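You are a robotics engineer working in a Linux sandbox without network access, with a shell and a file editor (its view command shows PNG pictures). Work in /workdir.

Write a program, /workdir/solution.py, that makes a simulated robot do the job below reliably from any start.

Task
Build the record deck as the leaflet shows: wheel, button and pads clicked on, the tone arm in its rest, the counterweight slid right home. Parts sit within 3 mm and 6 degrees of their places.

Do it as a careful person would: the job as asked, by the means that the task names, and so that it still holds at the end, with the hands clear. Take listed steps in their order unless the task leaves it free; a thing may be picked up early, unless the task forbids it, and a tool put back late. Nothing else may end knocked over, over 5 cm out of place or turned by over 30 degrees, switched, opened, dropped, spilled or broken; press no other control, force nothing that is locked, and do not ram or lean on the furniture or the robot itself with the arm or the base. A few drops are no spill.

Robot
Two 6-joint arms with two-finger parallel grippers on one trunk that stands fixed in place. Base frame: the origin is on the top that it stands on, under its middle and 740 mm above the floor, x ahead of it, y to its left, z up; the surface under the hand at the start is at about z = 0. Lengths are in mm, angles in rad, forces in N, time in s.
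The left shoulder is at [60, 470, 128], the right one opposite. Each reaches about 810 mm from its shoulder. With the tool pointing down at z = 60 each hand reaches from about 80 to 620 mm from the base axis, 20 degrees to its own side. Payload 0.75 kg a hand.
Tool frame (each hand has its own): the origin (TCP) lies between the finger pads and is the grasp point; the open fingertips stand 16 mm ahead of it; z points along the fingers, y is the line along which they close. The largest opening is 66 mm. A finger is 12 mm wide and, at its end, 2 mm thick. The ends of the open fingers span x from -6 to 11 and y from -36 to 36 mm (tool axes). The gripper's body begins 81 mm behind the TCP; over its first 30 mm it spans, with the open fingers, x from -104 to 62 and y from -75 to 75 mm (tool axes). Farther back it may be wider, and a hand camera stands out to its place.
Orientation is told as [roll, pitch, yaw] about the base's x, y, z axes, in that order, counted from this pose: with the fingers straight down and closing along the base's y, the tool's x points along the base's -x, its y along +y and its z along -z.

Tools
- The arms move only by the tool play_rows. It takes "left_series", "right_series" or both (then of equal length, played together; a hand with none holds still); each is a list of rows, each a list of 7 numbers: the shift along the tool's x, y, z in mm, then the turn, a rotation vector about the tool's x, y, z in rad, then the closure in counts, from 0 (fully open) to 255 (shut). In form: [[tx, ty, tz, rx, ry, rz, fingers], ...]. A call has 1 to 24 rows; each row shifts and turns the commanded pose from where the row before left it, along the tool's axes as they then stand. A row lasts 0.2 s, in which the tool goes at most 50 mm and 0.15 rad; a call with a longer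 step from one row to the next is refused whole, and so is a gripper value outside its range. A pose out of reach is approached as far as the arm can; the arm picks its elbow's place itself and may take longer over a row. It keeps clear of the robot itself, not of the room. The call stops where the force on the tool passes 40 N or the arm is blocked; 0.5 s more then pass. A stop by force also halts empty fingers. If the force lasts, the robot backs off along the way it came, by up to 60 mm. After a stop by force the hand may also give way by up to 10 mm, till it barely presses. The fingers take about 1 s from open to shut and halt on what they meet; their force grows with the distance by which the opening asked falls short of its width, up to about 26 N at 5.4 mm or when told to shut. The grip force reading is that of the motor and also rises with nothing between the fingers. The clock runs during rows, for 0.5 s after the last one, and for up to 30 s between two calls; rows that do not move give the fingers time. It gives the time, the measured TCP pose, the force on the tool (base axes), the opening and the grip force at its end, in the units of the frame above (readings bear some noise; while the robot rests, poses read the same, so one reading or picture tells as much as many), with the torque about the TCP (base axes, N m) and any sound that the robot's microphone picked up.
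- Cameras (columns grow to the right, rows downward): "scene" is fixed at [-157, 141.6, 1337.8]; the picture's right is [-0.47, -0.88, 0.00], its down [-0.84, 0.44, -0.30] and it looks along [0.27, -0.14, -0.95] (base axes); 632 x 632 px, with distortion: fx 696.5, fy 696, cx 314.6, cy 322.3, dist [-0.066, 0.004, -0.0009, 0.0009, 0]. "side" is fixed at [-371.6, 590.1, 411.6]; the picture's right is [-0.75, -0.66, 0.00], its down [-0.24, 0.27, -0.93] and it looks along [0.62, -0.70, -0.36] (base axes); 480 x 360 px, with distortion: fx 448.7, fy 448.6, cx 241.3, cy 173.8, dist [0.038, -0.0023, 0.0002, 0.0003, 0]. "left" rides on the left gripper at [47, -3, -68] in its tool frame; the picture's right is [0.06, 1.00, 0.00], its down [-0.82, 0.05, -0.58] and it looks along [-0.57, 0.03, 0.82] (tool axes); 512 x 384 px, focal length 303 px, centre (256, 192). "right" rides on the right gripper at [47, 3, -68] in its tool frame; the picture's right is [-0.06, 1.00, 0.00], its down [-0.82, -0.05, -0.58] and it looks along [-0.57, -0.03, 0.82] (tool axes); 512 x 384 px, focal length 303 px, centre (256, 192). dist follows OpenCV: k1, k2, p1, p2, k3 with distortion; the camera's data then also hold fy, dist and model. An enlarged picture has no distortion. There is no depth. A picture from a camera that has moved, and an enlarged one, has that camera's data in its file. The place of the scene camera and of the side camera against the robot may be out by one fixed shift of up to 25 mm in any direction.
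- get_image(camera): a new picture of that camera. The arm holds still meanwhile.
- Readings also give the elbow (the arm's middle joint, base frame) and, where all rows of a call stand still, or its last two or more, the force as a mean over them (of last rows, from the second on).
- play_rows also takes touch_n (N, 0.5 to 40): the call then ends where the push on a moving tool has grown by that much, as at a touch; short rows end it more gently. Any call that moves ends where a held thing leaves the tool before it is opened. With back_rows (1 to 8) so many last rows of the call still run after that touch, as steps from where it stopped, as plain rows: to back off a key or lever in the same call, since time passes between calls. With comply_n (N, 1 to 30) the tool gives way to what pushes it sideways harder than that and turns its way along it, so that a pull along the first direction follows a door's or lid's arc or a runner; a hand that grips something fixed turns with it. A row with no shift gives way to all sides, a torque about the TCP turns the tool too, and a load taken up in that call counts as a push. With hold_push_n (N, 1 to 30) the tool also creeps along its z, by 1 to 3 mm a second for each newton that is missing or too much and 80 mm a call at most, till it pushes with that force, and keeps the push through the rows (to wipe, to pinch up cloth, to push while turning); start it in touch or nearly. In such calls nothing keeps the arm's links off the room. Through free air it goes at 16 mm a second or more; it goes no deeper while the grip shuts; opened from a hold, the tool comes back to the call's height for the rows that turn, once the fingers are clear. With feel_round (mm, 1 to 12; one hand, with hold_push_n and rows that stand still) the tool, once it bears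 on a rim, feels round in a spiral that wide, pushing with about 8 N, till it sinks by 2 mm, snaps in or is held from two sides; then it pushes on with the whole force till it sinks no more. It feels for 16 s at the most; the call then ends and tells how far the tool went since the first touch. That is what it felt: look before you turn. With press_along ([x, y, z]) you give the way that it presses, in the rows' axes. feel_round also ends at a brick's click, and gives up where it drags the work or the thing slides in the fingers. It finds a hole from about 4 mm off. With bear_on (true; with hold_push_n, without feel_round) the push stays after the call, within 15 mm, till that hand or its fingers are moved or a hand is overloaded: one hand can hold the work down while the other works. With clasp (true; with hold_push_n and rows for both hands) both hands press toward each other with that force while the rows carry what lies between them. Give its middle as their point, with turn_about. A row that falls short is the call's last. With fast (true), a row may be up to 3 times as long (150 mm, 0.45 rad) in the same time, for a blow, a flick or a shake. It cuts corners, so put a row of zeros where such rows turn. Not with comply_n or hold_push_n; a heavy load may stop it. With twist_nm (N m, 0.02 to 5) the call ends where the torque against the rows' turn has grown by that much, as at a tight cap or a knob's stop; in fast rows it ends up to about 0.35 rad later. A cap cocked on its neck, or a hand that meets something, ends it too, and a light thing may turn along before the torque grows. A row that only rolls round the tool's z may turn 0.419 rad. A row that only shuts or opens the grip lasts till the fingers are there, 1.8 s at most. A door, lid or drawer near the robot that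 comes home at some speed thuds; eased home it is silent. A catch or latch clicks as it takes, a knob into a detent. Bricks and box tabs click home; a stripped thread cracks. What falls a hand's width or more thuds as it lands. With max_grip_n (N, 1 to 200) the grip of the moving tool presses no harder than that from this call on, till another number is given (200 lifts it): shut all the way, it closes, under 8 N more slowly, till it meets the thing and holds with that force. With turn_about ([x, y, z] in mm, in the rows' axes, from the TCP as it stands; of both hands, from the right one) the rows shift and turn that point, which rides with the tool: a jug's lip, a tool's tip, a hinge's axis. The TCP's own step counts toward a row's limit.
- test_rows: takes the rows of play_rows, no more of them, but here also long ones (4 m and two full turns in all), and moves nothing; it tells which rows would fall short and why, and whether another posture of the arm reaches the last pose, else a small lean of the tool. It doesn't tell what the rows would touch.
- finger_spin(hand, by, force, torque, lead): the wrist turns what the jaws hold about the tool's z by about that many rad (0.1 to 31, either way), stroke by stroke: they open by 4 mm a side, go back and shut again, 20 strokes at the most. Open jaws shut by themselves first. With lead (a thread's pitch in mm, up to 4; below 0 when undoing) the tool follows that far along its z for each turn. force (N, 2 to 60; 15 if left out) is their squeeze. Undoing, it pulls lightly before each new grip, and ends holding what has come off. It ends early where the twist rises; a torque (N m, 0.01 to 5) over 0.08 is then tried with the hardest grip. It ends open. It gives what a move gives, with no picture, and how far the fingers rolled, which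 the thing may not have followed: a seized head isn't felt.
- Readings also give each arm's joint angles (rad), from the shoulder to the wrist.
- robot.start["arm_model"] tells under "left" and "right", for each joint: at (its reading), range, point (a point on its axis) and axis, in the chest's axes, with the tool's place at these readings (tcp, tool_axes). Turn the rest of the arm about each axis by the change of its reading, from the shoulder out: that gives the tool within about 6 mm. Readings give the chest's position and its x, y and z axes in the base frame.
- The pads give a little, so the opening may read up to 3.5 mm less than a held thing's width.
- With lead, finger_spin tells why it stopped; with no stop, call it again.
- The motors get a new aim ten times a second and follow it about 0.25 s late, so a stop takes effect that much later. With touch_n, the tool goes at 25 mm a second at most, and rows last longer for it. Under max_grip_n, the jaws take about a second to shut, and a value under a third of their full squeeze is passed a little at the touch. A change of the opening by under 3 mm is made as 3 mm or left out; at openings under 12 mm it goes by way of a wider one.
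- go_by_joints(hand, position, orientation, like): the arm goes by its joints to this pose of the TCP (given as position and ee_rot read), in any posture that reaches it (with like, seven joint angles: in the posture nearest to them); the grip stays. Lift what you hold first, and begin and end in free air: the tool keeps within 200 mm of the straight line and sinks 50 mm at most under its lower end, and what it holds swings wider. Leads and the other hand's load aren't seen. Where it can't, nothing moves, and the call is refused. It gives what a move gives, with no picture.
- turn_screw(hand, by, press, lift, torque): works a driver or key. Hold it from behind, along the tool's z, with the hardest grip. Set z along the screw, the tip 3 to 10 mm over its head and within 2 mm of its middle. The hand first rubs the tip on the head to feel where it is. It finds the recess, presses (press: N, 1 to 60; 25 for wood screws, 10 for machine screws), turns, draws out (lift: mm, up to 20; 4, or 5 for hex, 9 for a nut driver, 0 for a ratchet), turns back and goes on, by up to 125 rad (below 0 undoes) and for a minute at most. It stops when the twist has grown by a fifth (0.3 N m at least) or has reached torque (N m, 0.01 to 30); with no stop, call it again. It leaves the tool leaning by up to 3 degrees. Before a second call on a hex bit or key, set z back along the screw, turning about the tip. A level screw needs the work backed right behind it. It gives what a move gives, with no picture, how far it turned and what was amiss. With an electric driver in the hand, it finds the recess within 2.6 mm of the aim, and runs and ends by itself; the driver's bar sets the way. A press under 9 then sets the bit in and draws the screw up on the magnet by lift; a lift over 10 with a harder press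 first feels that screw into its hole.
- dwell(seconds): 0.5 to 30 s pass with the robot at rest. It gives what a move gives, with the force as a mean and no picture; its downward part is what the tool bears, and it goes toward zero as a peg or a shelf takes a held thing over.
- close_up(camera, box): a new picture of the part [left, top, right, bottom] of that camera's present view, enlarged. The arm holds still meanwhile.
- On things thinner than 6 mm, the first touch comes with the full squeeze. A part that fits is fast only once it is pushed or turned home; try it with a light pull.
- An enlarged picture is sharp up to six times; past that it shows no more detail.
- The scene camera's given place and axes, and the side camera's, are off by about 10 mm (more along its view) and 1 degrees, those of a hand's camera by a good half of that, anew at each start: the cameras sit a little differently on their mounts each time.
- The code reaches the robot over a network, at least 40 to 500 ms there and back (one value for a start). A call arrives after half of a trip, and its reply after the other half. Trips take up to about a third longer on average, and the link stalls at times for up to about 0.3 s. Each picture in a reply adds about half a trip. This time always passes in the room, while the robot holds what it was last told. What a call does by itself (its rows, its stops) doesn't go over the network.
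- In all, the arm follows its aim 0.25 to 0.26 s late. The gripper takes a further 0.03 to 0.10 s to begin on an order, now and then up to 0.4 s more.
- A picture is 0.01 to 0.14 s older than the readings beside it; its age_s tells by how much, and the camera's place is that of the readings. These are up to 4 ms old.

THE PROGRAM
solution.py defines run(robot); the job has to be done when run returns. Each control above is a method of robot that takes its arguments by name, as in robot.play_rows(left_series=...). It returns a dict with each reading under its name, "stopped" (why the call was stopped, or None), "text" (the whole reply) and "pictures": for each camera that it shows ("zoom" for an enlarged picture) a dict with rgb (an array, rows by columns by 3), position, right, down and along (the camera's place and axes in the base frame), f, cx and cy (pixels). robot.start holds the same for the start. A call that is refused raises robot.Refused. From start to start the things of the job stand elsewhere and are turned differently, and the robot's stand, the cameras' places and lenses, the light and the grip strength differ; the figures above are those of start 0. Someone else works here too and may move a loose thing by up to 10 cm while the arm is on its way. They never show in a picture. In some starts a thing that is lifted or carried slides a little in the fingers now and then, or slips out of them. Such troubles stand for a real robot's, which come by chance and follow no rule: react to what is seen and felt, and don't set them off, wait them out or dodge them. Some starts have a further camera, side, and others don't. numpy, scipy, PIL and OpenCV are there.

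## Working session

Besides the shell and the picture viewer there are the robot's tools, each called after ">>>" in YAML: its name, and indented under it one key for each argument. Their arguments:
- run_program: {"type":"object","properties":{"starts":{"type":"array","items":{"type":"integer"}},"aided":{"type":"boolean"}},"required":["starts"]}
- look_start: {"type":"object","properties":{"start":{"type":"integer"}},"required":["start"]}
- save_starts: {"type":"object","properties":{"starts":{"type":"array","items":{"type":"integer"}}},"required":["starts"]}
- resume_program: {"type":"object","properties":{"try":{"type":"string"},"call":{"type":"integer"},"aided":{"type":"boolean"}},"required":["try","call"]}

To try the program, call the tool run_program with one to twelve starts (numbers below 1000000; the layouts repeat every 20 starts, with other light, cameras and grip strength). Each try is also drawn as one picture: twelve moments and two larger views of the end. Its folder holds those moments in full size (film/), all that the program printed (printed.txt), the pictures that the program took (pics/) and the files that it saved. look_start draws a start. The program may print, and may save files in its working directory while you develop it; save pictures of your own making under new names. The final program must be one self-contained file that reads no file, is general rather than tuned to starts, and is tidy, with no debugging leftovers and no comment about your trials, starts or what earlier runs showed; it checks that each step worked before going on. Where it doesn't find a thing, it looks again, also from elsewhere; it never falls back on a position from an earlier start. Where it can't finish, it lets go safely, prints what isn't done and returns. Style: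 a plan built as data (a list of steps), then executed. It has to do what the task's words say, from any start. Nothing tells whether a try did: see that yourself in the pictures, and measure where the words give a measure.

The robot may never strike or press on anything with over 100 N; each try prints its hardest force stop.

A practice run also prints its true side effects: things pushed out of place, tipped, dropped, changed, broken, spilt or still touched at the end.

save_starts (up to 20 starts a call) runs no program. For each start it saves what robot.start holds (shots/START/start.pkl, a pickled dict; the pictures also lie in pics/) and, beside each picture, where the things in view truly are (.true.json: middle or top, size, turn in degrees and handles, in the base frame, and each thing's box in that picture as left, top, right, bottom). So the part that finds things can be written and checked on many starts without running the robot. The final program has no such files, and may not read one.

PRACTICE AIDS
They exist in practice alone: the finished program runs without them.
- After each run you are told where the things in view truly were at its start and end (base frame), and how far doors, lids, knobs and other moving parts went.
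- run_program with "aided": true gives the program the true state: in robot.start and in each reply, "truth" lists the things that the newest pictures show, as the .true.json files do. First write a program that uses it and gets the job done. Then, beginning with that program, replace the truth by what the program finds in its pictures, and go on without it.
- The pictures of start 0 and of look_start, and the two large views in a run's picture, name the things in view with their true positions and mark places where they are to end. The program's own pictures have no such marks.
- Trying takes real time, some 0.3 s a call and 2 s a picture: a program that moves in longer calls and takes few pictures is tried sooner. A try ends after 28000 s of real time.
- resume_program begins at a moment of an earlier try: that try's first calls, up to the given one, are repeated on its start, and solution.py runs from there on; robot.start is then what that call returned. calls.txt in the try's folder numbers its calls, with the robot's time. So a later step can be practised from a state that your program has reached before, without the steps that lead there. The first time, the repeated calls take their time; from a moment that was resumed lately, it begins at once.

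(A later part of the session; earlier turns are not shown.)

```bash
cd /workdir && ls src dev runs && wc -l src/*.py dev/*.py && cat build.sh
```

```text
dev:
cal0.py
calib1.py
calib3.py
calib4.py
calib5.py
exp1.py
exp2.py
exp_common.py
finger1.py
finger2.py
fric1.py
lib.py
parts1.py
parts2.py
parts3.py
plinth0.py
plinth1.py
t1.py
t2.py
zero.py

runs:
002_start0
003_start0
004_start0
005_start0
005_start1
005_start2
006_start0
007_start0
008_start1
009_start0
009_start2
009_start7
010_start0
010_start2
010_start7
011_start0
011_start7
012_start0

src:
00_head.py
10_geometry.py
20_shapes.py
30_views.py
40_kinematics.py
50_parts.py
55_bench.py
60_hand.py
    7 src/00_head.py
   74 src/10_geometry.py
  135 src/20_shapes.py
  205 src/30_views.py
   63 src/40_kinematics.py
   87 src/50_parts.py
   74 src/55_bench.py
  192 src/60_hand.py
   11 dev/cal0.py
   38 dev/calib1.py
   14 dev/calib3.py
   15 dev/calib4.py
   34 dev/calib5.py
   15 dev/exp1.py
   20 dev/exp2.py
  123 dev/exp_common.py
   31 dev/finger1.py
   19 dev/finger2.py
   10 dev/fric1.py
   81 dev/lib.py
   28 dev/parts1.py
   45 dev/parts2.py
   39 dev/parts3.py
    8 dev/plinth0.py
   19 dev/plinth1.py
   13 dev/t1.py
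    5 dev/t2.py
   10 dev/zero.py
 1415 total
#!/bin/bash
# usage: build.sh [extra files...]  -> solution.py
cd /workdir
python3 - "$@" <<'PY'
import glob,sys
parts=[open(f).read().rstrip('\n') for f in sorted(glob.glob('src/*.py'))+sys.argv[1:]]
open('solution.py','w').write('\n\n\n'.join(parts)+'\n')
PY
python3 -m py_compile solution.py && wc -l solution.py
```

```bash
cd /workdir && cat src/00_head.py src/10_geometry.py src/20_shapes.py
```

```text
import functools
import itertools
import math

import cv2
import numpy as np
from scipy.spatial.transform import Rotation
# ---------------------------------------------------------------- geometry

X, Y, Z = np.eye(3)
DEG = math.pi / 180


def unit(v):
    v = np.asarray(v, float)
    return v / (np.linalg.norm(v, axis=-1, keepdims=True) + 1e-12)


def norm(v):
    return float(np.linalg.norm(v))


def turn(vector):
    """The rotation matrix of a rotation vector."""
    return cv2.Rodrigues(np.asarray(vector, float))[0]


def turn_of(rotation):
    return Rotation.from_matrix(rotation[:3, :3]).as_rotvec()


def angle_between(a, b):
    return math.acos(float(np.clip(unit(a) @ unit(b), -1, 1)))


def swing(a, b):
    """The shortest rotation that takes direction a to direction b."""
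    axis = np.cross(a, b)
    if norm(axis) < 1e-9:
        axis = np.cross(a, X if abs(unit(a)[0]) < 0.9 else Y)
    return turn(unit(axis) * angle_between(a, b))


def wrap(angle, period=2 * math.pi):
    return (angle + period / 2) % period - period / 2


def pose(position=(0, 0, 0), rotation=None):
    T = np.eye(4)
    T[:3, 3] = position
    if rotation is not None:
        T[:3, :3] = rotation
    return T


def inv(T):
    return pose(-T[:3, :3].T @ T[:3, 3], T[:3, :3].T)


def apply(T, points):
    return np.asarray(points, float) @ T[:3, :3].T + T[:3, 3]


def shifted(T, shift):
    return pose(T[:3, 3] + shift, T[:3, :3])


def nudged(T, step, about=None):
    """T shifted by step[:3] and turned by step[3:] about a point, all in the outer frame."""
    about = T[:3, 3] if about is None else about
    R = turn(step[3:])
    return pose(about + step[:3] + R @ (T[:3, 3] - about), R @ T[:3, :3])


def difference(A, B):
    """The step that nudges B onto A."""
    return np.r_[A[:3, 3] - B[:3, 3], turn_of(A[:3, :3] @ B[:3, :3].T)]


def heading(T):
    return math.atan2(T[1, 0], T[0, 0])
# ---------------------------------------------------------------- solids and their outlines

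class Lathe:
    """A turned solid about its z axis: an outer profile of (radius, z), and rims of its bore."""

    def __init__(self, profile, rims=(), bore=0.0, place=None, paint=None):
        self.profile = np.array(profile, float)
        self.rims = np.unique(np.array(list(profile) + list(rims), float), axis=0)
        self.bore = bore
        self.place = np.eye(4) if place is None else place
        self.back = inv(self.place)
        self.paint = paint

    def depth(self, points):
        """How far points lie inside (below zero: outside)."""
        p = apply(self.back, points)
        r, z = np.hypot(p[..., 0], p[..., 1]), p[..., 2]
        radii, heights = self.profile.T
        radial = np.interp(z, heights + 1e-6 * np.arange(len(heights)), radii) - r
        if self.bore:
            radial = np.minimum(radial, r - self.bore)
        return np.minimum(radial, np.minimum(z - heights[0], heights[-1] - z))

    def outline(self, eye, step):
        points, tangents = [], []
        for r, z in self.rims:
            n = max(12, int(2 * math.pi * r / step))
            a = (np.arange(n) + 0.5) * 2 * math.pi / n
            points.append(np.c_[r * np.cos(a), r * np.sin(a), np.full(n, z)])
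            tangents.append(np.c_[-np.sin(a), np.cos(a), np.zeros(n)])
        e = apply(self.back, eye)
        for (r0, z0), (r1, z1) in zip(self.profile, self.profile[1:]):
            if z1 - z0 < 1.5 or abs(r1 - r0) > 1e-6 or math.hypot(e[0], e[1]) < 1.05 * r0:
                continue
            n = max(2, int((z1 - z0) / step))
            z = z0 + (np.arange(n) + 0.5) * (z1 - z0) / n
            for side in (-1, 1):
                a = math.atan2(e[1], e[0]) + side * math.acos(r0 / math.hypot(e[0], e[1]))
                points.append(np.c_[np.full(n, r0 * math.cos(a)), np.full(n, r0 * math.sin(a)), z])
                tangents.append(np.tile(Z, (n, 1)))
        return apply(self.place, np.vstack(points)), np.vstack(tangents) @ self.place[:3, :3].T

    def pieces(self):
        """The corners of convex pieces that make up the solid."""
        a = np.linspace(0, 2 * math.pi, 25)
        circle = np.c_[np.cos(a), np.sin(a), np.zeros(25)]
        for (r0, z0), (r1, z1) in zip(self.profile, self.profile[1:]):
            rims = np.array([r * circle + z * Z for r, z in ((r0, z0), (r1, z1), (self.bore, z0), (self.bore, z1))])
            for sector in [rims[:, k:k + 2] for k in range(24)] if self.bore > 20 else [rims[:2]] if z1 > z0 else []:
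                yield apply(self.place, sector.reshape(-1, 3))

    def skin(self, step):
        """Points all over the surface, with their normals."""
        points, normals = [], []
        closed = np.vstack([[self.bore, self.profile[0, 1]], self.profile, [self.bore, self.profile[-1, 1]]])
        for p, q in zip(closed, closed[1:]):
            if norm(q - p) < 1e-6:
                continue
            along = unit(q - p)
            m = max(1, round(norm(q - p) / step))
            for r, z in p + np.outer((np.arange(m) + 0.5) / m, q - p):
                a = np.linspace(0, 2 * math.pi, max(4, int(2 * math.pi * r / step)), endpoint=False)
                points.append(np.c_[r * np.cos(a), r * np.sin(a), np.full(len(a), z)])
                normals.append(np.c_[along[1] * np.cos(a), along[1] * np.sin(a), np.full(len(a), -along[0])])
        return apply(self.place, np.vstack(points)), np.vstack(normals) @ self.place[:3, :3].T


class Prism:
    """A convex solid with eight corners, ordered like those of a box (z slowest, y fastest)."""

    FACES = ((0, 1, 3, 2), (4, 5, 7, 6), (0, 1, 5, 4), (2, 3, 7, 6), (0, 2, 6, 4), (1, 3, 7, 5))

    def __init__(self, corners, place=None, paint=None):
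        self.corners = apply(np.eye(4) if place is None else place, corners)
        self.faces = self.corners[np.array(self.FACES)]
        normals = unit(np.cross(self.faces[:, 2] - self.faces[:, 0], self.faces[:, 3] - self.faces[:, 1]))
        outward = self.faces.mean(axis=1) - self.corners.mean(axis=0)
        self.normals = normals * np.sign((normals * outward).sum(axis=1))[:, None]
        self.levels = np.einsum("fi,fci->fc", self.normals, self.faces).max(axis=1)
        self.paint = paint

    def depth(self, points):
        return (self.levels - points @ self.normals.T).min(axis=-1)

    def outline(self, eye, step):
        points, tangents = [], []
        for i, j in itertools.combinations(range(8), 2):
            if i ^ j in (1, 2, 4):
                edge = self.corners[j] - self.corners[i]
                n = max(2, min(60, int(norm(edge) / step)))
                points.append(self.corners[i] + np.outer((np.arange(n) + 0.5) / n, edge))
                tangents.append(np.tile(unit(edge), (n, 1)))
        return np.vstack(points), np.vstack(tangents)

    def pieces(self):
        yield self.corners

    def skin(self, step):
        points, normals = [], []
        for (a, b, c, d), normal in zip(self.faces, self.normals):
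            u, v = (np.linspace(0, 1, 2 + int(norm(e) / step))[:, None] for e in (b - a, d - a))
            near, far = a + u * (b - a), d + u * (c - d)
            points.append((near[:, None] + v * (far - near)[:, None]).reshape(-1, 3))
            normals.append(np.tile(normal, (len(points[-1]), 1)))
        return np.vstack(points), np.vstack(normals)


def block(low, high, **more):
    xs, ys, zs = zip(low, high)
    return Prism([(x, y, z) for z in zs for x in xs for y in ys], **more)


class Shape:
    """A rigid thing made of solids."""

    RAY = np.r_[0.4, 0.8, 1.4, 2.2, 3.2, np.arange(4.5, 30, 2), np.arange(31, 90, 4)]

    def __init__(self, *solids):
        self.solids = solids
        self.corners = np.vstack([piece for s in solids for piece in s.pieces()])

    def depth(self, points):
        return np.max([s.depth(points) for s in self.solids], axis=0)

    def hides(self, points, eye, reach=1.0):
        """Which points the shape hides from the eye."""
        rays = points[:, None] + unit(eye - points)[:, None] * (reach * self.RAY)[:, None]
        return (self.depth(rays) > 0.06).any(axis=1)

    def outline(self, eye, step):
        """Points and tangents of the edges that are seen from the eye."""
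        parts = [s.outline(eye, step) for s in self.solids]
        points, tangents = (np.vstack(p) for p in zip(*parts))
        seen = ~self.hides(points, eye) & (self.depth(points) < 0.06)
        return points[seen], tangents[seen]
```

```bash
cd /workdir && cat src/30_views.py src/40_kinematics.py
```

```text
# ---------------------------------------------------------------- pictures and edge fitting

class View:
    """One undistorted picture with the pose of its camera (x right, y down, z along)."""

    def __init__(self, picture, camera=None):
        self.rgb = np.asarray(picture["rgb"], np.float32)
        self.f, self.centre = float(picture["f"]), np.array([picture["cx"], picture["cy"]]) - 0.5
        axes = Rotation.from_matrix(np.c_[picture["right"], picture["down"], picture["along"]]).as_matrix()
        self.told = pose(picture["position"], axes)
        self.camera = self.told if camera is None else camera
        self.size = np.array(self.rgb.shape[1::-1])
        self.covered = np.zeros(self.rgb.shape[:2], np.uint8)
        self.blurs = {}

    @property
    def eye(self):
        return self.camera[:3, 3]

    def pixels(self, points):
        p = apply(inv(self.camera), points)
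        return self.centre + self.f * p[..., :2] / np.maximum(p[..., 2:], 1.0)

    def on_level(self, pixels, z):
        """Where the rays through some pixels meet the level z."""
        flat = (np.asarray(pixels, float) - self.centre) / self.f
        rays = np.concatenate([flat, np.ones_like(flat[..., :1])], axis=-1) @ self.camera[:3, :3].T
        return self.eye + rays * (z - self.eye[2]) / rays[..., 2:]

    def shows(self, pixels, margin=2):
        inside = ((pixels > margin) & (pixels < self.size - 1 - margin)).all(axis=-1)
        at = np.clip(np.round(pixels), 0, self.size - 1).astype(int)
        return inside & (self.covered[at[..., 1], at[..., 0]] == 0)

    def cover(self, shape, T):
        """Marks the part of the picture that a shape (with a little margin) fills."""
        for solid in shape.solids:
            for corners in solid.pieces():
                hull = cv2.convexHull(np.round(np.clip(self.pixels(apply(T, corners)), -9999, 9999)).astype(np.int32))
                cv2.fillConvexPoly(self.covered, hull, 1)
                cv2.polylines(self.covered, [hull], True, 1, max(1, round(self.f / 50)))

    def box_round(self, pixels):
        """A box for an enlarged picture that holds these pixels."""
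        low, high = np.clip(pixels.min(axis=0), 0, self.size), np.clip(pixels.max(axis=0), 0, self.size)
        size = self.size * np.clip(((high - low) / self.size).max(), 1 / 6, 1)
        corner = np.clip((low + high - size) / 2, 0, self.size - size)
        return [int(round(v)) for v in (*corner, *(corner + size))]

    def colours(self, pixels, blur=0.8):
        if blur not in self.blurs:
            self.blurs[blur] = cv2.GaussianBlur(self.rgb, (0, 0), blur)
        grid = np.asarray(pixels, np.float32).reshape(len(pixels), -1, 2)
        found = cv2.remap(self.blurs[blur], grid, None, cv2.INTER_LINEAR, borderMode=cv2.BORDER_REPLICATE)
        return found.reshape(*np.shape(pixels)[:-1], 3)

    def trace(self, points, tangents):
        """Pixels and unit normals of edge points, and which of them the picture shows."""
        pixels = self.pixels(points)
        along = self.pixels(points + 0.05 * tangents) - pixels
        scale = 0.05 * self.f / np.linalg.norm(points - self.eye, axis=1)
        keep = self.shows(pixels) & (np.linalg.norm(along, axis=1) > 0.2 * scale)
        return pixels, unit(along)[:, ::-1] * (1, -1), keep

    def slopes(self, pixels, normals, reach):
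        """Offsets along each normal, and the edge strength (0 to 1) at each of them."""
        pitch = max(0.5, reach / 16)
        blur = 0.8 if pitch < 1 else 1.5 if pitch < 2 else 3.0
        offsets = np.arange(-round(reach / pitch) - 2, round(reach / pitch) + 3) * pitch
        line = pixels[:, None] + offsets[:, None] * normals[:, None]
        side = normals[:, None, ::-1] * (2 * blur, -2 * blur)
        colour = sum(self.colours(line + k * side, blur) for k in (-1, 0, 1)) / 3
        slope = np.linalg.norm(colour[:, 2:] - colour[:, :-2], axis=2) * blur / (2 * pitch)
        slope *= self.shows(line[:, 1:-1], 1)
        return offsets[1:-1], slope


def edge_peaks(view, pixels, normals, reach):
    """The places (sub-pixel) and strengths of the edges that cross each normal."""
    offsets, slope = view.slopes(pixels, normals, reach)
    left, mid, right = slope[:, :-2], slope[:, 1:-1], slope[:, 2:]
    peak = (mid >= left) & (mid > right) & (left > 0) & (right > 0)
    shift = 0.5 * (left - right) / np.minimum(left - 2 * mid + right, -1e-6)
    places = offsets[1:-1] + np.where(peak, shift, 0) * (offsets[1] - offsets[0])
    strength = np.maximum(mid - 1.0, 0)
    return places, np.where(peak, strength / (strength + 6.0), 0)


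def edge_rows(view, points, normals, about):
    """How the pixels of points move along their normals under a step about a point."""
    p = apply(inv(view.camera), points)
    pull = np.c_[normals, -(normals * p[:, :2]).sum(axis=1) / p[:, 2]] * view.f / p[:, 2:]
    pull = pull @ view.camera[:3, :3].T
    return np.c_[pull, np.cross(points - about, pull)]


def seen_edges(shape, T, view, step, hidden=None):
    points, tangents = shape.outline(apply(inv(T), view.eye), step)
    points, tangents = apply(T, points), tangents @ T[:3, :3].T
    pixels, normals, keep = view.trace(points, tangents)
    if hidden is not None and keep.any():
        keep[keep] = ~hidden(points[keep], view.eye)
    return points[keep], pixels[keep], normals[keep]


def fit(shape, T, views, slack, reach, step=1.0, hidden=None, about=None):
    """Moves a shape from pose T onto the edges in some views.

    slack is the 6 x 6 covariance of the step (shift, turn about the point `about`), and
    reach is how far off, in mm, the edges may lie at first. Gives the pose, the mean edge
    support (0 to 1), and the information matrix that the edges gave.
    """
    start, stiffness = T, np.linalg.inv(slack)
    centre = apply(inv(T), T[:3, 3] if about is None else about)
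    support, information = 0.0, np.zeros((6, 6))
    finest = min(norm(T[:3, 3] - v.eye) / v.f for v in views)
    rounds = max(2, int(math.log(max(reach / (2.5 * finest), 1)) / math.log(1.7)) + 3)
    for level in range(rounds):
        about, measured = apply(T, centre), []
        for view in views:
            points, pixels, normals = seen_edges(shape, T, view, step, hidden)
            if len(points) < 6:
                continue
            width = max(2.5, reach / 1.7 ** level * view.f / np.median(np.linalg.norm(points - view.eye, axis=1)))
            measured.append((edge_rows(view, points, normals, about), width,
                             *edge_peaks(view, pixels, normals, 1.5 * width)))
        if not measured:
            return start, 0.0, np.zeros((6, 6))
        drift = np.r_[about - apply(start, centre), turn_of(T[:3, :3] @ start[:3, :3].T)]
        move = np.zeros(6)
        for spread in (0.6, 0.5, 0.4, 0.33):
            information, gain, scores = np.zeros((6, 6)), np.zeros(6), []
            for rows, width, places, strength in measured:
                sigma = spread * width
                weight = strength * np.exp(-0.5 * ((places - (rows @ move)[:, None]) / sigma) ** 2)
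                scores.append(weight.max(axis=1))
                total = weight.sum(axis=1)
                target = (weight * places).sum(axis=1) / (total + 1e-9)
                trust = scores[-1] / (scores[-1] + 0.25) / (4 * sigma ** 2)
                information += rows.T @ (rows * trust[:, None])
                gain += rows.T @ (trust * target)
            move = np.linalg.solve(information + stiffness, gain - stiffness @ drift)
        T, support = nudged(T, move, about), float(np.concatenate(scores).mean())
    return T, support, information


def spread(shift, tilt, spin=None, axis=Z, rise=None):
    """A covariance for a step: shift in mm (rise: along the axis), tilt and spin about the axis in rad."""
    along = np.outer(axis, axis)
    across = np.eye(3) - along
    C = np.zeros((6, 6))
    C[:3, :3] = shift ** 2 * across + (shift if rise is None else rise) ** 2 * along
    C[3:, 3:] = tilt ** 2 * across + (tilt if spin is None else spin) ** 2 * along
    return C


class EdgeMap:
    """Edge strength by direction, in a picture shrunk to some pixels per mm."""

    BINS = 12

    def __init__(self, view, shrink):
        self.view, self.shrink = view, min(1.0, shrink)
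        size = np.round(view.size * self.shrink).astype(int)
        self.factor = size / view.size
        small = cv2.GaussianBlur(cv2.resize(view.rgb, size, interpolation=cv2.INTER_AREA), (0, 0), 0.7)
        gx, gy = (cv2.Scharr(small, cv2.CV_32F, *d) / 32 for d in ((1, 0), (0, 1)))
        xx, yy, xy = (gx * gx).sum(axis=2), (gy * gy).sum(axis=2), (gx * gy).sum(axis=2)
        slope, direction = np.sqrt(xx + yy), 0.5 * np.arctan2(2 * xy, xx - yy)
        slope = np.maximum(slope - np.maximum(1.0, 0.6 * cv2.blur(slope, (7, 7))), 0)
        strength = slope / (slope + 3.0)
        covered = cv2.resize(view.covered, size, interpolation=cv2.INTER_NEAREST) > 0
        self.maps = []
        for k in range(self.BINS):
            fitting = (strength * np.cos(direction - k * math.pi / self.BINS) ** 8).astype(np.float32)
            fitting = cv2.GaussianBlur(cv2.dilate(fitting, np.ones((2, 2))), (0, 0), 0.7)
            fitting[covered] = 0.15
            self.maps.append(fitting)

    def best_shifts(self, pixels, normals, reach, count=1):
        """The picture shifts within reach (pixels) that lay these edges best on the picture's."""
        r = max(1, int(reach * self.shrink))
        height, width = self.maps[0].shape
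        total = np.zeros((2 * r + 1, 2 * r + 1), np.float32)
        bins = np.round(np.arctan2(normals[:, 1], normals[:, 0]) / math.pi * self.BINS).astype(int) % self.BINS
        for (x, y), k in zip(np.round((pixels + 0.5) * self.factor).astype(int), bins):
            x0, x1, y0, y1 = max(0, x - r), min(width, x + r + 1), max(0, y - r), min(height, y + r + 1)
            if x0 < x1 and y0 < y1:
                total[y0 - y + r:y1 - y + r, x0 - x + r:x1 - x + r] += self.maps[k][y0:y1, x0:x1]
        found = []
        for _ in range(count):
            y, x = np.unravel_index(total.argmax(), total.shape)
            found.append((float(total[y, x]) / max(1, len(pixels)), np.array([x - r, y - r]) / self.factor))
            total[max(0, y - 4):y + 5, max(0, x - 4):x + 5] = 0
        return found


def slide(shape, T, view, reach, step=1.5, hidden=None):
    """Pose T, shifted across the view by up to reach mm to where the shape's edges match best."""
    points, pixels, normals = seen_edges(shape, T, view, step, hidden)
    if len(points) < 6:
        return T
    scale = view.f / float(np.median(apply(inv(view.camera), points)[:, 2]))
    _, shift = EdgeMap(view, 1.5 / step / scale).best_shifts(pixels, normals, reach * scale)[0]
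    return shifted(T, view.camera[:3, :2] @ shift / scale)
# ---------------------------------------------------------------- the arms' kinematics

SHOULDER = {"left": np.array([60.0, 470, 128]), "right": np.array([60.0, -470, 128])}
JOINT_AXES = (Z, Y, Y, Z, Y, Z)
LINKS = np.array([[0, 0, 0], [59.5, 0, 300], [0, 0, 200], [0, 0, 100], [0, 0, 105], [0, 0, 94.9]])
JOINT_RANGE = np.array([[-175, 175], [-104, 70], [2, 178], [-175, 175], [-105, 126], [-175, 175]]) * DEG
TOOL_DOWN = np.diag([-1.0, 1.0, -1.0])


def chain(hand, q):
    """The six joints' places and axes, and the tool's pose."""
    p, R, places, axes = SHOULDER[hand], np.eye(3), [], []
    for angle, axis, link in zip(q, JOINT_AXES, LINKS):
        places.append(p)
        axes.append(R @ axis)
        R = R @ turn(axis * angle)
        p = p + R @ link
    return np.array(places), np.array(axes), pose(p, R)


def jacobian(hand, q):
    places, axes, T = chain(hand, q)
    return np.c_[np.cross(axes, T[:3, 3] - places), axes].T


def postures(hand, T):
    """The elbow-up joint angles (two wrist flips) that put the tool at T; none if out of reach."""
    wrist = T[:3, 3] - T[:3, 2] * LINKS[4:, 2].sum() - SHOULDER[hand]
    upper, fore, bend = norm(LINKS[1]), LINKS[2:4, 2].sum(), math.atan2(LINKS[1, 0], LINKS[1, 2])
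    cosine = (wrist @ wrist - upper ** 2 - fore ** 2) / (2 * upper * fore)
    if abs(cosine) > 0.995:
        return []
    elbow = math.acos(cosine)
    waist = math.atan2(wrist[1], wrist[0])
    shoulder = (math.atan2(math.hypot(wrist[0], wrist[1]), wrist[2]) - bend
                - math.atan2(fore * math.sin(elbow), upper + fore * cosine))
    M = (turn(Z * waist) @ turn(Y * (shoulder + elbow + bend))).T @ T[:3, :3]
    roll, pitch = math.atan2(M[1, 2], M[0, 2]), math.acos(float(np.clip(M[2, 2], -1, 1)))
    spin = math.atan2(M[2, 1], -M[2, 0])
    return [np.array([waist, shoulder, elbow + bend, wrap(roll + flip), math.cos(flip) * pitch, wrap(spin + flip)])
            for flip in (0, math.pi)]


def joint_room(q):
    """The least distance of any joint from its end."""
    return float(np.minimum(q - JOINT_RANGE[:, 0], JOINT_RANGE[:, 1] - q).min())


def told_pose(reply, hand):
    return pose(reply[hand + "_position"], Rotation.from_euler("xyz", reply[hand + "_ee_rot"]).as_matrix() @ TOOL_DOWN)


def joint_signs(hand):
    return np.array([-1, 1, 1, -1, 1, -1]) if hand == "left" else np.ones(6)


def told_joints(reply, hand):
    return np.delete(np.array(reply[hand + "_joint angles"], float), 2) * joint_signs(hand)


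def joints_at(hand, T, near):
    """The joint angles for T that lie nearest to some others (those themselves if T is out of reach)."""
    return min(postures(hand, T) or [near], key=lambda q: norm(q - near))
```

```bash
cd /workdir && cat src/50_parts.py src/55_bench.py src/60_hand.py
```

```text
# ---------------------------------------------------------------- the kit and the gripper

def turned(*sections, start=0.0, low=0.0, high=0.0, **more):
    """A stack of cylinders, each given as (radius, top z), with chamfers at its low and high end."""
    profile = []
    for radius, top in sections:
        profile += [(radius, start), (radius, top)]
        start = top
    if low:
        r, z = profile[0]
        profile[:1] = [(r - low, z), (r, z + low)]
    if high:
        r, z = profile[-1]
        profile[-1:] = [(r, z - high), (r - high, z)]
    return Lathe(profile, **more)


def ring(radius, x, y):
    return Lathe([(radius, 0)] * 2, place=pose((x, y, 0)))


BEARING_AT, PILLAR_AT, REST_AT = (0, 35), (45, -95), (-35, -95)
WHEEL_AT, BUTTON_AT = (71.6, 106.7), (-79.15, -56)
DECK_HEIGHT = 38.0
THIRDS = [pose(rotation=turn(Z * k * 120 * DEG)) for k in range(3)]

PLINTH = Shape(block((-100, -135, -22), (100, 135, 0), paint="walnut"),
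               ring(8.04, *BEARING_AT), ring(6.1, *PILLAR_AT), ring(5.14, *REST_AT),
               *[turned((9, 2.6), (3, 14), high=1.2, place=pose((*at, 0))) for at in (WHEEL_AT, BUTTON_AT)])
BEARING = Shape(turned((7.9, 22), (12, 31), low=0.8, rims=[(5.35, 31), (4.2, 29.8), (4.2, 0)], bore=4.1, paint="brass"))
SPINDLE = Shape(turned((4, 31), (10, 39), (3.5, 73), low=0.8, high=1.7, paint="steel"))
WHEEL = Shape(turned((7, 16), rims=[(3.2, 0)], paint="brass"), turned((11.5, 30), start=16, high=0.8, paint="black"))
BUTTON = Shape(turned((13, 17), high=1.5, rims=[(3.2, 0)], paint="cream"))
PLATTER = Shape(turned((88, 13.8), rims=[(76.7, 0), (76.7, 13.8)], bore=76.65, paint="steel"),
                turned((17, 14), rims=[(3.6, 14)], bore=3.55, paint="steel"),
                *[block((14, -7.5, 0), (77.5, 7.5, 13.8), place=third, paint="steel") for third in THIRDS],
                *[turned((3, 21), start=13.8, high=1, place=third @ pose((56, 0, 0))) for third in THIRDS])
PAD = Shape(turned((11, 12), high=1.5, rims=[(3.2, 0)], paint="red"))
REST = Shape(turned((5, 21), (8, 56), low=0.8, paint="grey"), block((-4, -8.5, 56), (4, 8.5, 63.6), paint="grey"),
             block((-4, -8.5, 63.6), (4, -5, 72), paint="grey"), block((-4, 5, 63.6), (4, 8.5, 72), paint="grey"))
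PILLAR = Shape(turned((5.9, 22), (12, 28), (9, 60), low=1, paint="black"), turned((3, 72), start=60, high=1.5))
TONE_ARM = Shape(turned((11, 20), high=1.5, paint="steel"),
                 turned((4, 34), start=9, place=pose((0, 0, 8), swing(Z, X)), paint="steel"),
                 turned((3.5, 116), start=9, place=pose((0, 0, 8), swing(Z, -X)), paint="steel"),
                 block((-142, -7.8, 8), (-114.2, 7.8, 12), paint="black"), block((-140, -5, -3), (-122, 5, 8)))
WEIGHT = Shape(turned((11.4, 12), rims=[(5.2, 0), (4.2, 1), (5.2, 12), (4.2, 11)], bore=4.1, paint="brass"))

BOARD = block((-140, -110, 0), (140, 110, 8), paint="pine")
LEFT_BOARD = Shape(BOARD, turned((15, 20), start=8, place=pose((40, 0, 0))))
RIGHT_BOARD = Shape(BOARD, *[turned((r, top), start=8, rims=[(r - 5.3, top)], place=pose((x, 75, 0)))
                             for x, r, top in ((-100, 14, 18), (-35, 10, 24), (30, 12, 22), (95, 11, 22))],
                    turned((8, 22), start=8, place=pose((60, -65, 0))), block((-25, -75, 8), (-15, -55, 26)),
                    *[block((-25, y, 26), (-15, y + 5, 33)) for y in (-75, -60)],
                    *[block((63, y - 2, 8), (87, y + 2, 11)) for y in (17, -7)])


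class FingerEnd(Prism):
    """The last stretch of a finger, whose upper border is no edge."""

    def outline(self, eye, step):
        points, tangents = super().outline(eye, step)
        real = points[:, 2] > self.corners[0, 2] + 0.1
        return points[real], tangents[real]


def finger_pair(kind, opening, upper, lower):
    """Two mirrored prisms between sections given as (z, inner x from, to, inner y, outer x from, to, outer y)."""
    return [kind([(x, side * (opening / 2 + y), z) for z, x0, x1, inner, u0, u1, outer in (upper, lower)
                  for x, y in ((x0, inner), (u0, outer), (x1, inner), (u1, outer))]) for side in (-1, 1)]


FINGER_TIP = (14.8, -1.5, 8.9, 0, -1.5, 8.9, 0.5)
FINGER_WAIST = (-8, -10.5, 16, 2.6, -9, 13.6, 10.3)
FINGER_ROOT = (-52, -29, 30, 6, -25, 26, 28)


def finger_ends(opening):
    return Shape(*finger_pair(FingerEnd, opening, FINGER_WAIST, FINGER_TIP))


def fingers(opening):
    return Shape(*finger_pair(Prism, opening, FINGER_WAIST, FINGER_TIP),
                 *finger_pair(Prism, opening, FINGER_ROOT, FINGER_WAIST))


PALM = Shape(block((-29, -75, -100), (29, 75, -56)), block((-104, -22, -138), (-25, 22, -92)),
             block((25, -12, -93), (65, 12, -68)), block((-28, -35, -215), (28, 35, -100)))
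# ---------------------------------------------------------------- what stands on the bench

class Thing:
    def __init__(self, name, shape, T):
        self.name, self.shape, self.T = name, shape, T

    @property
    def corners(self):
        return apply(self.T, self.shape.corners)


def hidden_by(things):
    """A test of which points these things hide from an eye."""
    def hidden(points, eye):
        found = np.zeros(len(points), bool)
        rays = unit(eye - points)
        for thing in things:
            corners = thing.corners
            middle, radius = corners.mean(axis=0), norm(np.ptp(corners, axis=0)) / 2
            ahead = ((middle - points) * rays).sum(axis=1)
            near = (np.linalg.norm(np.cross(middle - points, rays), axis=1) < radius) & (ahead > -radius) & ~found
            if near.any():
                starts = points + rays * np.maximum(ahead - radius, 0)[:, None]
                found[near] = thing.shape.hides(apply(inv(thing.T), starts[near]), apply(inv(thing.T), eye))
        return found
    return hidden


class Relief:
    """How high things stand over each square millimetre of the table, widened by some margins."""

    CORNER, SIZE = np.array([-150, -750]), np.array([950, 1500])
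    MARGINS = (2, 4, 7, 11, 18)

    def __init__(self, things):
        pieces = [apply(t.T, corners) for t in things for solid in t.shape.solids for corners in solid.pieces()]
        height = np.zeros(self.SIZE[::-1], np.uint8)
        for corners in sorted(pieces, key=lambda c: c[:, 2].max()):
            hull = cv2.convexHull(np.round(corners[:, :2] - self.CORNER).astype(np.int32))
            cv2.fillConvexPoly(height, hull, int(np.clip(round(corners[:, 2].max()), 0, 255)))
        self.maps = {m: cv2.dilate(height, cv2.getStructuringElement(cv2.MORPH_ELLIPSE, (2 * m + 1, 2 * m + 1)))
                     for m in self.MARGINS}

    def under(self, points, margin):
        x, y = np.clip(np.round(points[:, :2] - self.CORNER).astype(int), 0, self.SIZE - 1).T
        height = self.maps[margin][y, x]
        return np.where(height == 255, 700.0, height)

    def gap(self, points, margin):
        """The least height of some points over what lies within a margin of them."""
        return float((points[:, 2] - self.under(points, margin)).min())

    def room(self, points, gap=1.0):
        """The widest margin that the points keep."""
        kept = 0
        for margin in self.MARGINS:
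            if self.gap(points, margin) < gap:
                break
            kept = margin
        return kept


@functools.lru_cache(None)
def gripper_points(opening):
    ends, roots = fingers(opening).solids[:2], fingers(opening).solids[2:]
    palm = [points + 3 * normals for points, normals in (solid.skin(12) for solid in PALM.solids)]
    return np.vstack([s.skin(3.5)[0] for s in ends] + [s.skin(9)[0] for s in roots] + palm)


def link_points(hand, q):
    """Points round the forearm and the wrist."""
    places = chain(hand, q)[0]
    line = np.vstack([np.linspace(places[2], places[4], 12), np.linspace(places[4], places[5], 5)[:2]])
    return (line[:, None] + 36 * np.array([X, -X, Y, -Y, -Z])).reshape(-1, 3)
# ---------------------------------------------------------------- one arm with its gripper and camera

# What an arm's readings don't tell: six joint offsets, a step of the camera's mount, a step of the arm's base.
FLAW_SPREAD = np.r_[np.array([0.5, 0.4, 0.4, 2, 2, 2]) * DEG, 5, 5, 5, np.full(3, 0.6 * DEG),
                    5, 4, 1.5, np.array([0.3, 0.4, 0.1]) * DEG]
FULL_OPENING = 66.0


def closure_for(opening):
    return int(np.clip(round(255 * (1 - opening / FULL_OPENING)), 0, 255))


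class Hand:
    """Poses are true ones, in the base frame, unless they are called told (as the motors read them)."""

    def __init__(self, robot, name):
        self.robot, self.name = robot, name
        self.flaws = np.zeros(len(FLAW_SPREAD))
        self.note(robot.start)
        self.told_mount = inv(self.told) @ View(robot.start["pictures"][name]).told
        self.aim, self.closure = self.told, 0
        self.load, self.load_pose = None, None

    def note(self, reply):
        self.reply = reply
        self.told = told_pose(reply, self.name)
        self.q = joints_at(self.name, self.told, told_joints(reply, self.name))
        self.opening = reply[self.name + "_gripper_width"]
        return reply

    def tool_at(self, q, flaws=None):
        flaws = self.flaws if flaws is None else flaws
        return nudged(chain(self.name, q + flaws[:6])[2], flaws[12:], SHOULDER[self.name])

    def mount(self, flaws=None):
        return self.told_mount @ nudged(np.eye(4), (self.flaws if flaws is None else flaws)[6:12])

    @property
    def tool(self):
        return self.tool_at(self.q)

    def postures(self, T):
        """The joint readings at which the tool truly is at T."""
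        base = nudged(np.eye(4), self.flaws[12:], SHOULDER[self.name])
        return [q - self.flaws[:6] for q in postures(self.name, inv(base) @ T)]

    def joints_for(self, T, near):
        return min(self.postures(T) or [near], key=lambda q: norm(q - near))

    def posture(self, T, near=None):
        """A sound posture for T (if given, close to another), or None."""
        sound = [q for q in self.postures(T) if joint_room(q) > 4 * DEG and abs(q[4]) > 10 * DEG and q[2] > 24 * DEG
                 and (near is None or (abs(q - near).max() < 50 * DEG and q[4] * near[4] > 0))]
        return min(sound, key=lambda q: abs(q[3]) + 0.4 * abs(q[5]), default=None)

    def body(self, opening=None):
        """Points on the gripper and on what it holds, in the tool's frame."""
        points = gripper_points(round(self.opening if opening is None else opening))
        return points if self.load is None else np.vstack([points, apply(self.load_pose, self.load.shape.corners)])

    def raised(self, q, level):
        """A posture like q in which the hand is above a level, drawn in if the arm would be too short."""
        T = self.tool_at(q)
        rise = level - apply(T, self.body())[:, 2].min()
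        inward = unit((SHOULDER[self.name] - chain(self.name, q)[0][4]) * (1, 1, 0))
        for draw in (0, 0.2, -0.2, 0.4, 0.7, -0.5, 1.0):
            higher = q if rise < 1 else self.posture(shifted(T, rise * (Z + draw * inward)), q)
            if higher is not None:
                return higher
        return None

    def is_clear(self, start, end, relief, margin, gap):
        """Whether the joints' straight way between two postures keeps clear of things."""
        body = self.body()
        return all(relief.gap(np.vstack([apply(self.tool_at(q), body), link_points(self.name, q)]), margin) > gap
                   for q in np.linspace(start, end, 2 + int(abs(end - start).max() / (2 * DEG))))

    def transit(self, goal, relief):
        """Goes to a posture: straight up, over everything by the joints, and straight down."""
        for level in (0, 70, 100, 130, 170, 220, 290):
            up, over = self.raised(self.q, level), self.raised(goal, level)
            if (up is not None and over is not None and self.is_clear(up, over, relief, 18, 22)
                    and self.is_clear(self.q, up, relief, 2, -4) and self.is_clear(over, goal, relief, 2, 0)):
                if up is not self.q:
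                    self.move((self.tool_at(up), 120))
                self.travel(over)
                if over is not goal:
                    self.move((self.tool_at(goal), 100))
                return True
        return False

    def travel(self, q):
        """Goes by the joints to these readings."""
        aim = chain(self.name, q)[2]
        self.note(self.robot.go_by_joints(
            hand=self.name, position=aim[:3, 3].tolist(),
            orientation=Rotation.from_matrix(aim[:3, :3] @ TOOL_DOWN).as_euler("xyz").tolist(),
            like=np.insert(q * joint_signs(self.name), 2, 0).tolist()))
        self.aim = aim

    def play(self, aims, **options):
        """Plays rows through some told poses; gives why they stopped early, or None."""
        for first in range(0, len(aims), 24):
            rows = []
            for aim in aims[first:first + 24]:
                step, self.aim = inv(self.aim) @ aim, aim
                rows.append([*step[:3, 3].tolist(), *turn_of(step).tolist(), self.closure])
            stopped = self.note(self.robot.play_rows(**{self.name + "_series": rows}, **options))["stopped"]
            if stopped:
                return stopped
        return None

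    def line(self, start, end, speed):
        """Told poses on the straight way between two, for a speed in mm a second."""
        step = difference(end, start)
        count = max(1, math.ceil(max(norm(step[:3]) / (0.2 * speed), norm(step[3:]) / 0.12) - 1e-6))
        return [nudged(start, step * (i + 1) / count) for i in range(count)]

    def aim_for(self, T):
        return chain(self.name, self.joints_for(T, self.q))[2]

    def move(self, *legs, **options):
        """Goes straight from pose to pose; each leg is (pose, speed)."""
        aims = [self.aim]
        for T, speed in legs:
            aims += self.line(aims[-1], self.aim_for(T), speed)
        return self.play(aims[1:], **options)

    def advance(self, T, speed, **options):
        """Goes on to T, keeping the lead that the aim has over the soft joints."""
        lead = joints_at(self.name, self.aim, self.q) - self.q
        return self.play(self.line(self.aim, chain(self.name, self.joints_for(T, self.q) + lead)[2], speed), **options)

    def set_opening(self, opening, **options):
        self.closure = closure_for(opening)
        self.play([self.aim], **options)

    def view_of(self, picture):
        view = View(picture)
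        view.q = joints_at(self.name, view.told @ inv(self.told_mount), self.q)
        view.tool = self.tool_at(view.q)
        view.camera = view.tool @ self.mount()
        view.cover(fingers(self.opening), view.tool)
        return view

    def look(self, points=None):
        """The camera's whole picture, or an enlarged one of the part that holds some points."""
        if points is None:
            return self.view_of(self.robot.get_image(camera=self.name)["pictures"][self.name])
        whole = View(self.robot.start["pictures"][self.name], self.tool @ self.mount())
        box = whole.box_round(whole.pixels(points))
        return self.view_of(self.robot.close_up(camera=self.name, box=box)["pictures"]["zoom"])


class Calibration:
    """Finds both arms' flaws and the plinth's place from pictures of the plinth and of the fingers."""

    def __init__(self, hands, plinth):
        self.hands, self.guess, self.plinth = list(hands), plinth, plinth
        self.sightings = []

    def add(self, hand, view, T, information, floor, of_fingers=False):
        """Notes that a view shows the plinth (or the fingers) at T, with a covariance floor."""
        covariance = np.linalg.inv(information + 1e-6 * np.eye(6)) + floor
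        whitening = np.linalg.cholesky(np.linalg.inv(covariance)).T
        self.sightings.append((hand, view.q, view.camera, T, whitening, of_fingers))

    def unpack(self, x):
        flaws = dict(zip(self.hands, x[3:].reshape(len(self.hands), -1) * FLAW_SPREAD))
        return flaws, nudged(self.guess, np.r_[30 * x[:2], 0, 0, 0, 2 * DEG * x[2]])

    def misfits(self, x):
        flaws, plinth = self.unpack(x)
        found = []
        for hand, q, camera, T, whitening, of_fingers in self.sightings:
            seen = inv(hand.mount(flaws[hand]))
            if not of_fingers:
                seen = seen @ inv(hand.tool_at(q, flaws[hand])) @ plinth
            found.append(whitening @ difference(camera @ seen, T))
        return np.array(found)

    def solve(self):
        x = np.zeros(3 + len(self.hands) * len(FLAW_SPREAD))
        for tolerance in (1e6, 300, 30, 12):
            misfits = self.misfits(x)
            trust = np.repeat(1 / (1 + (misfits ** 2).sum(axis=1) / tolerance), 6)
            J = np.array([(self.misfits(x + 1e-4 * e) - misfits).ravel() / 1e-4 for e in np.eye(len(x))]).T
            x -= np.linalg.solve(J.T @ (J * trust[:, None]) + np.eye(len(x)), J.T @ (trust * misfits.ravel()) + x)
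        flaws, self.plinth = self.unpack(x)
        for hand in self.hands:
            hand.flaws = flaws[hand]
        return np.linalg.norm(self.misfits(x), axis=1)
```

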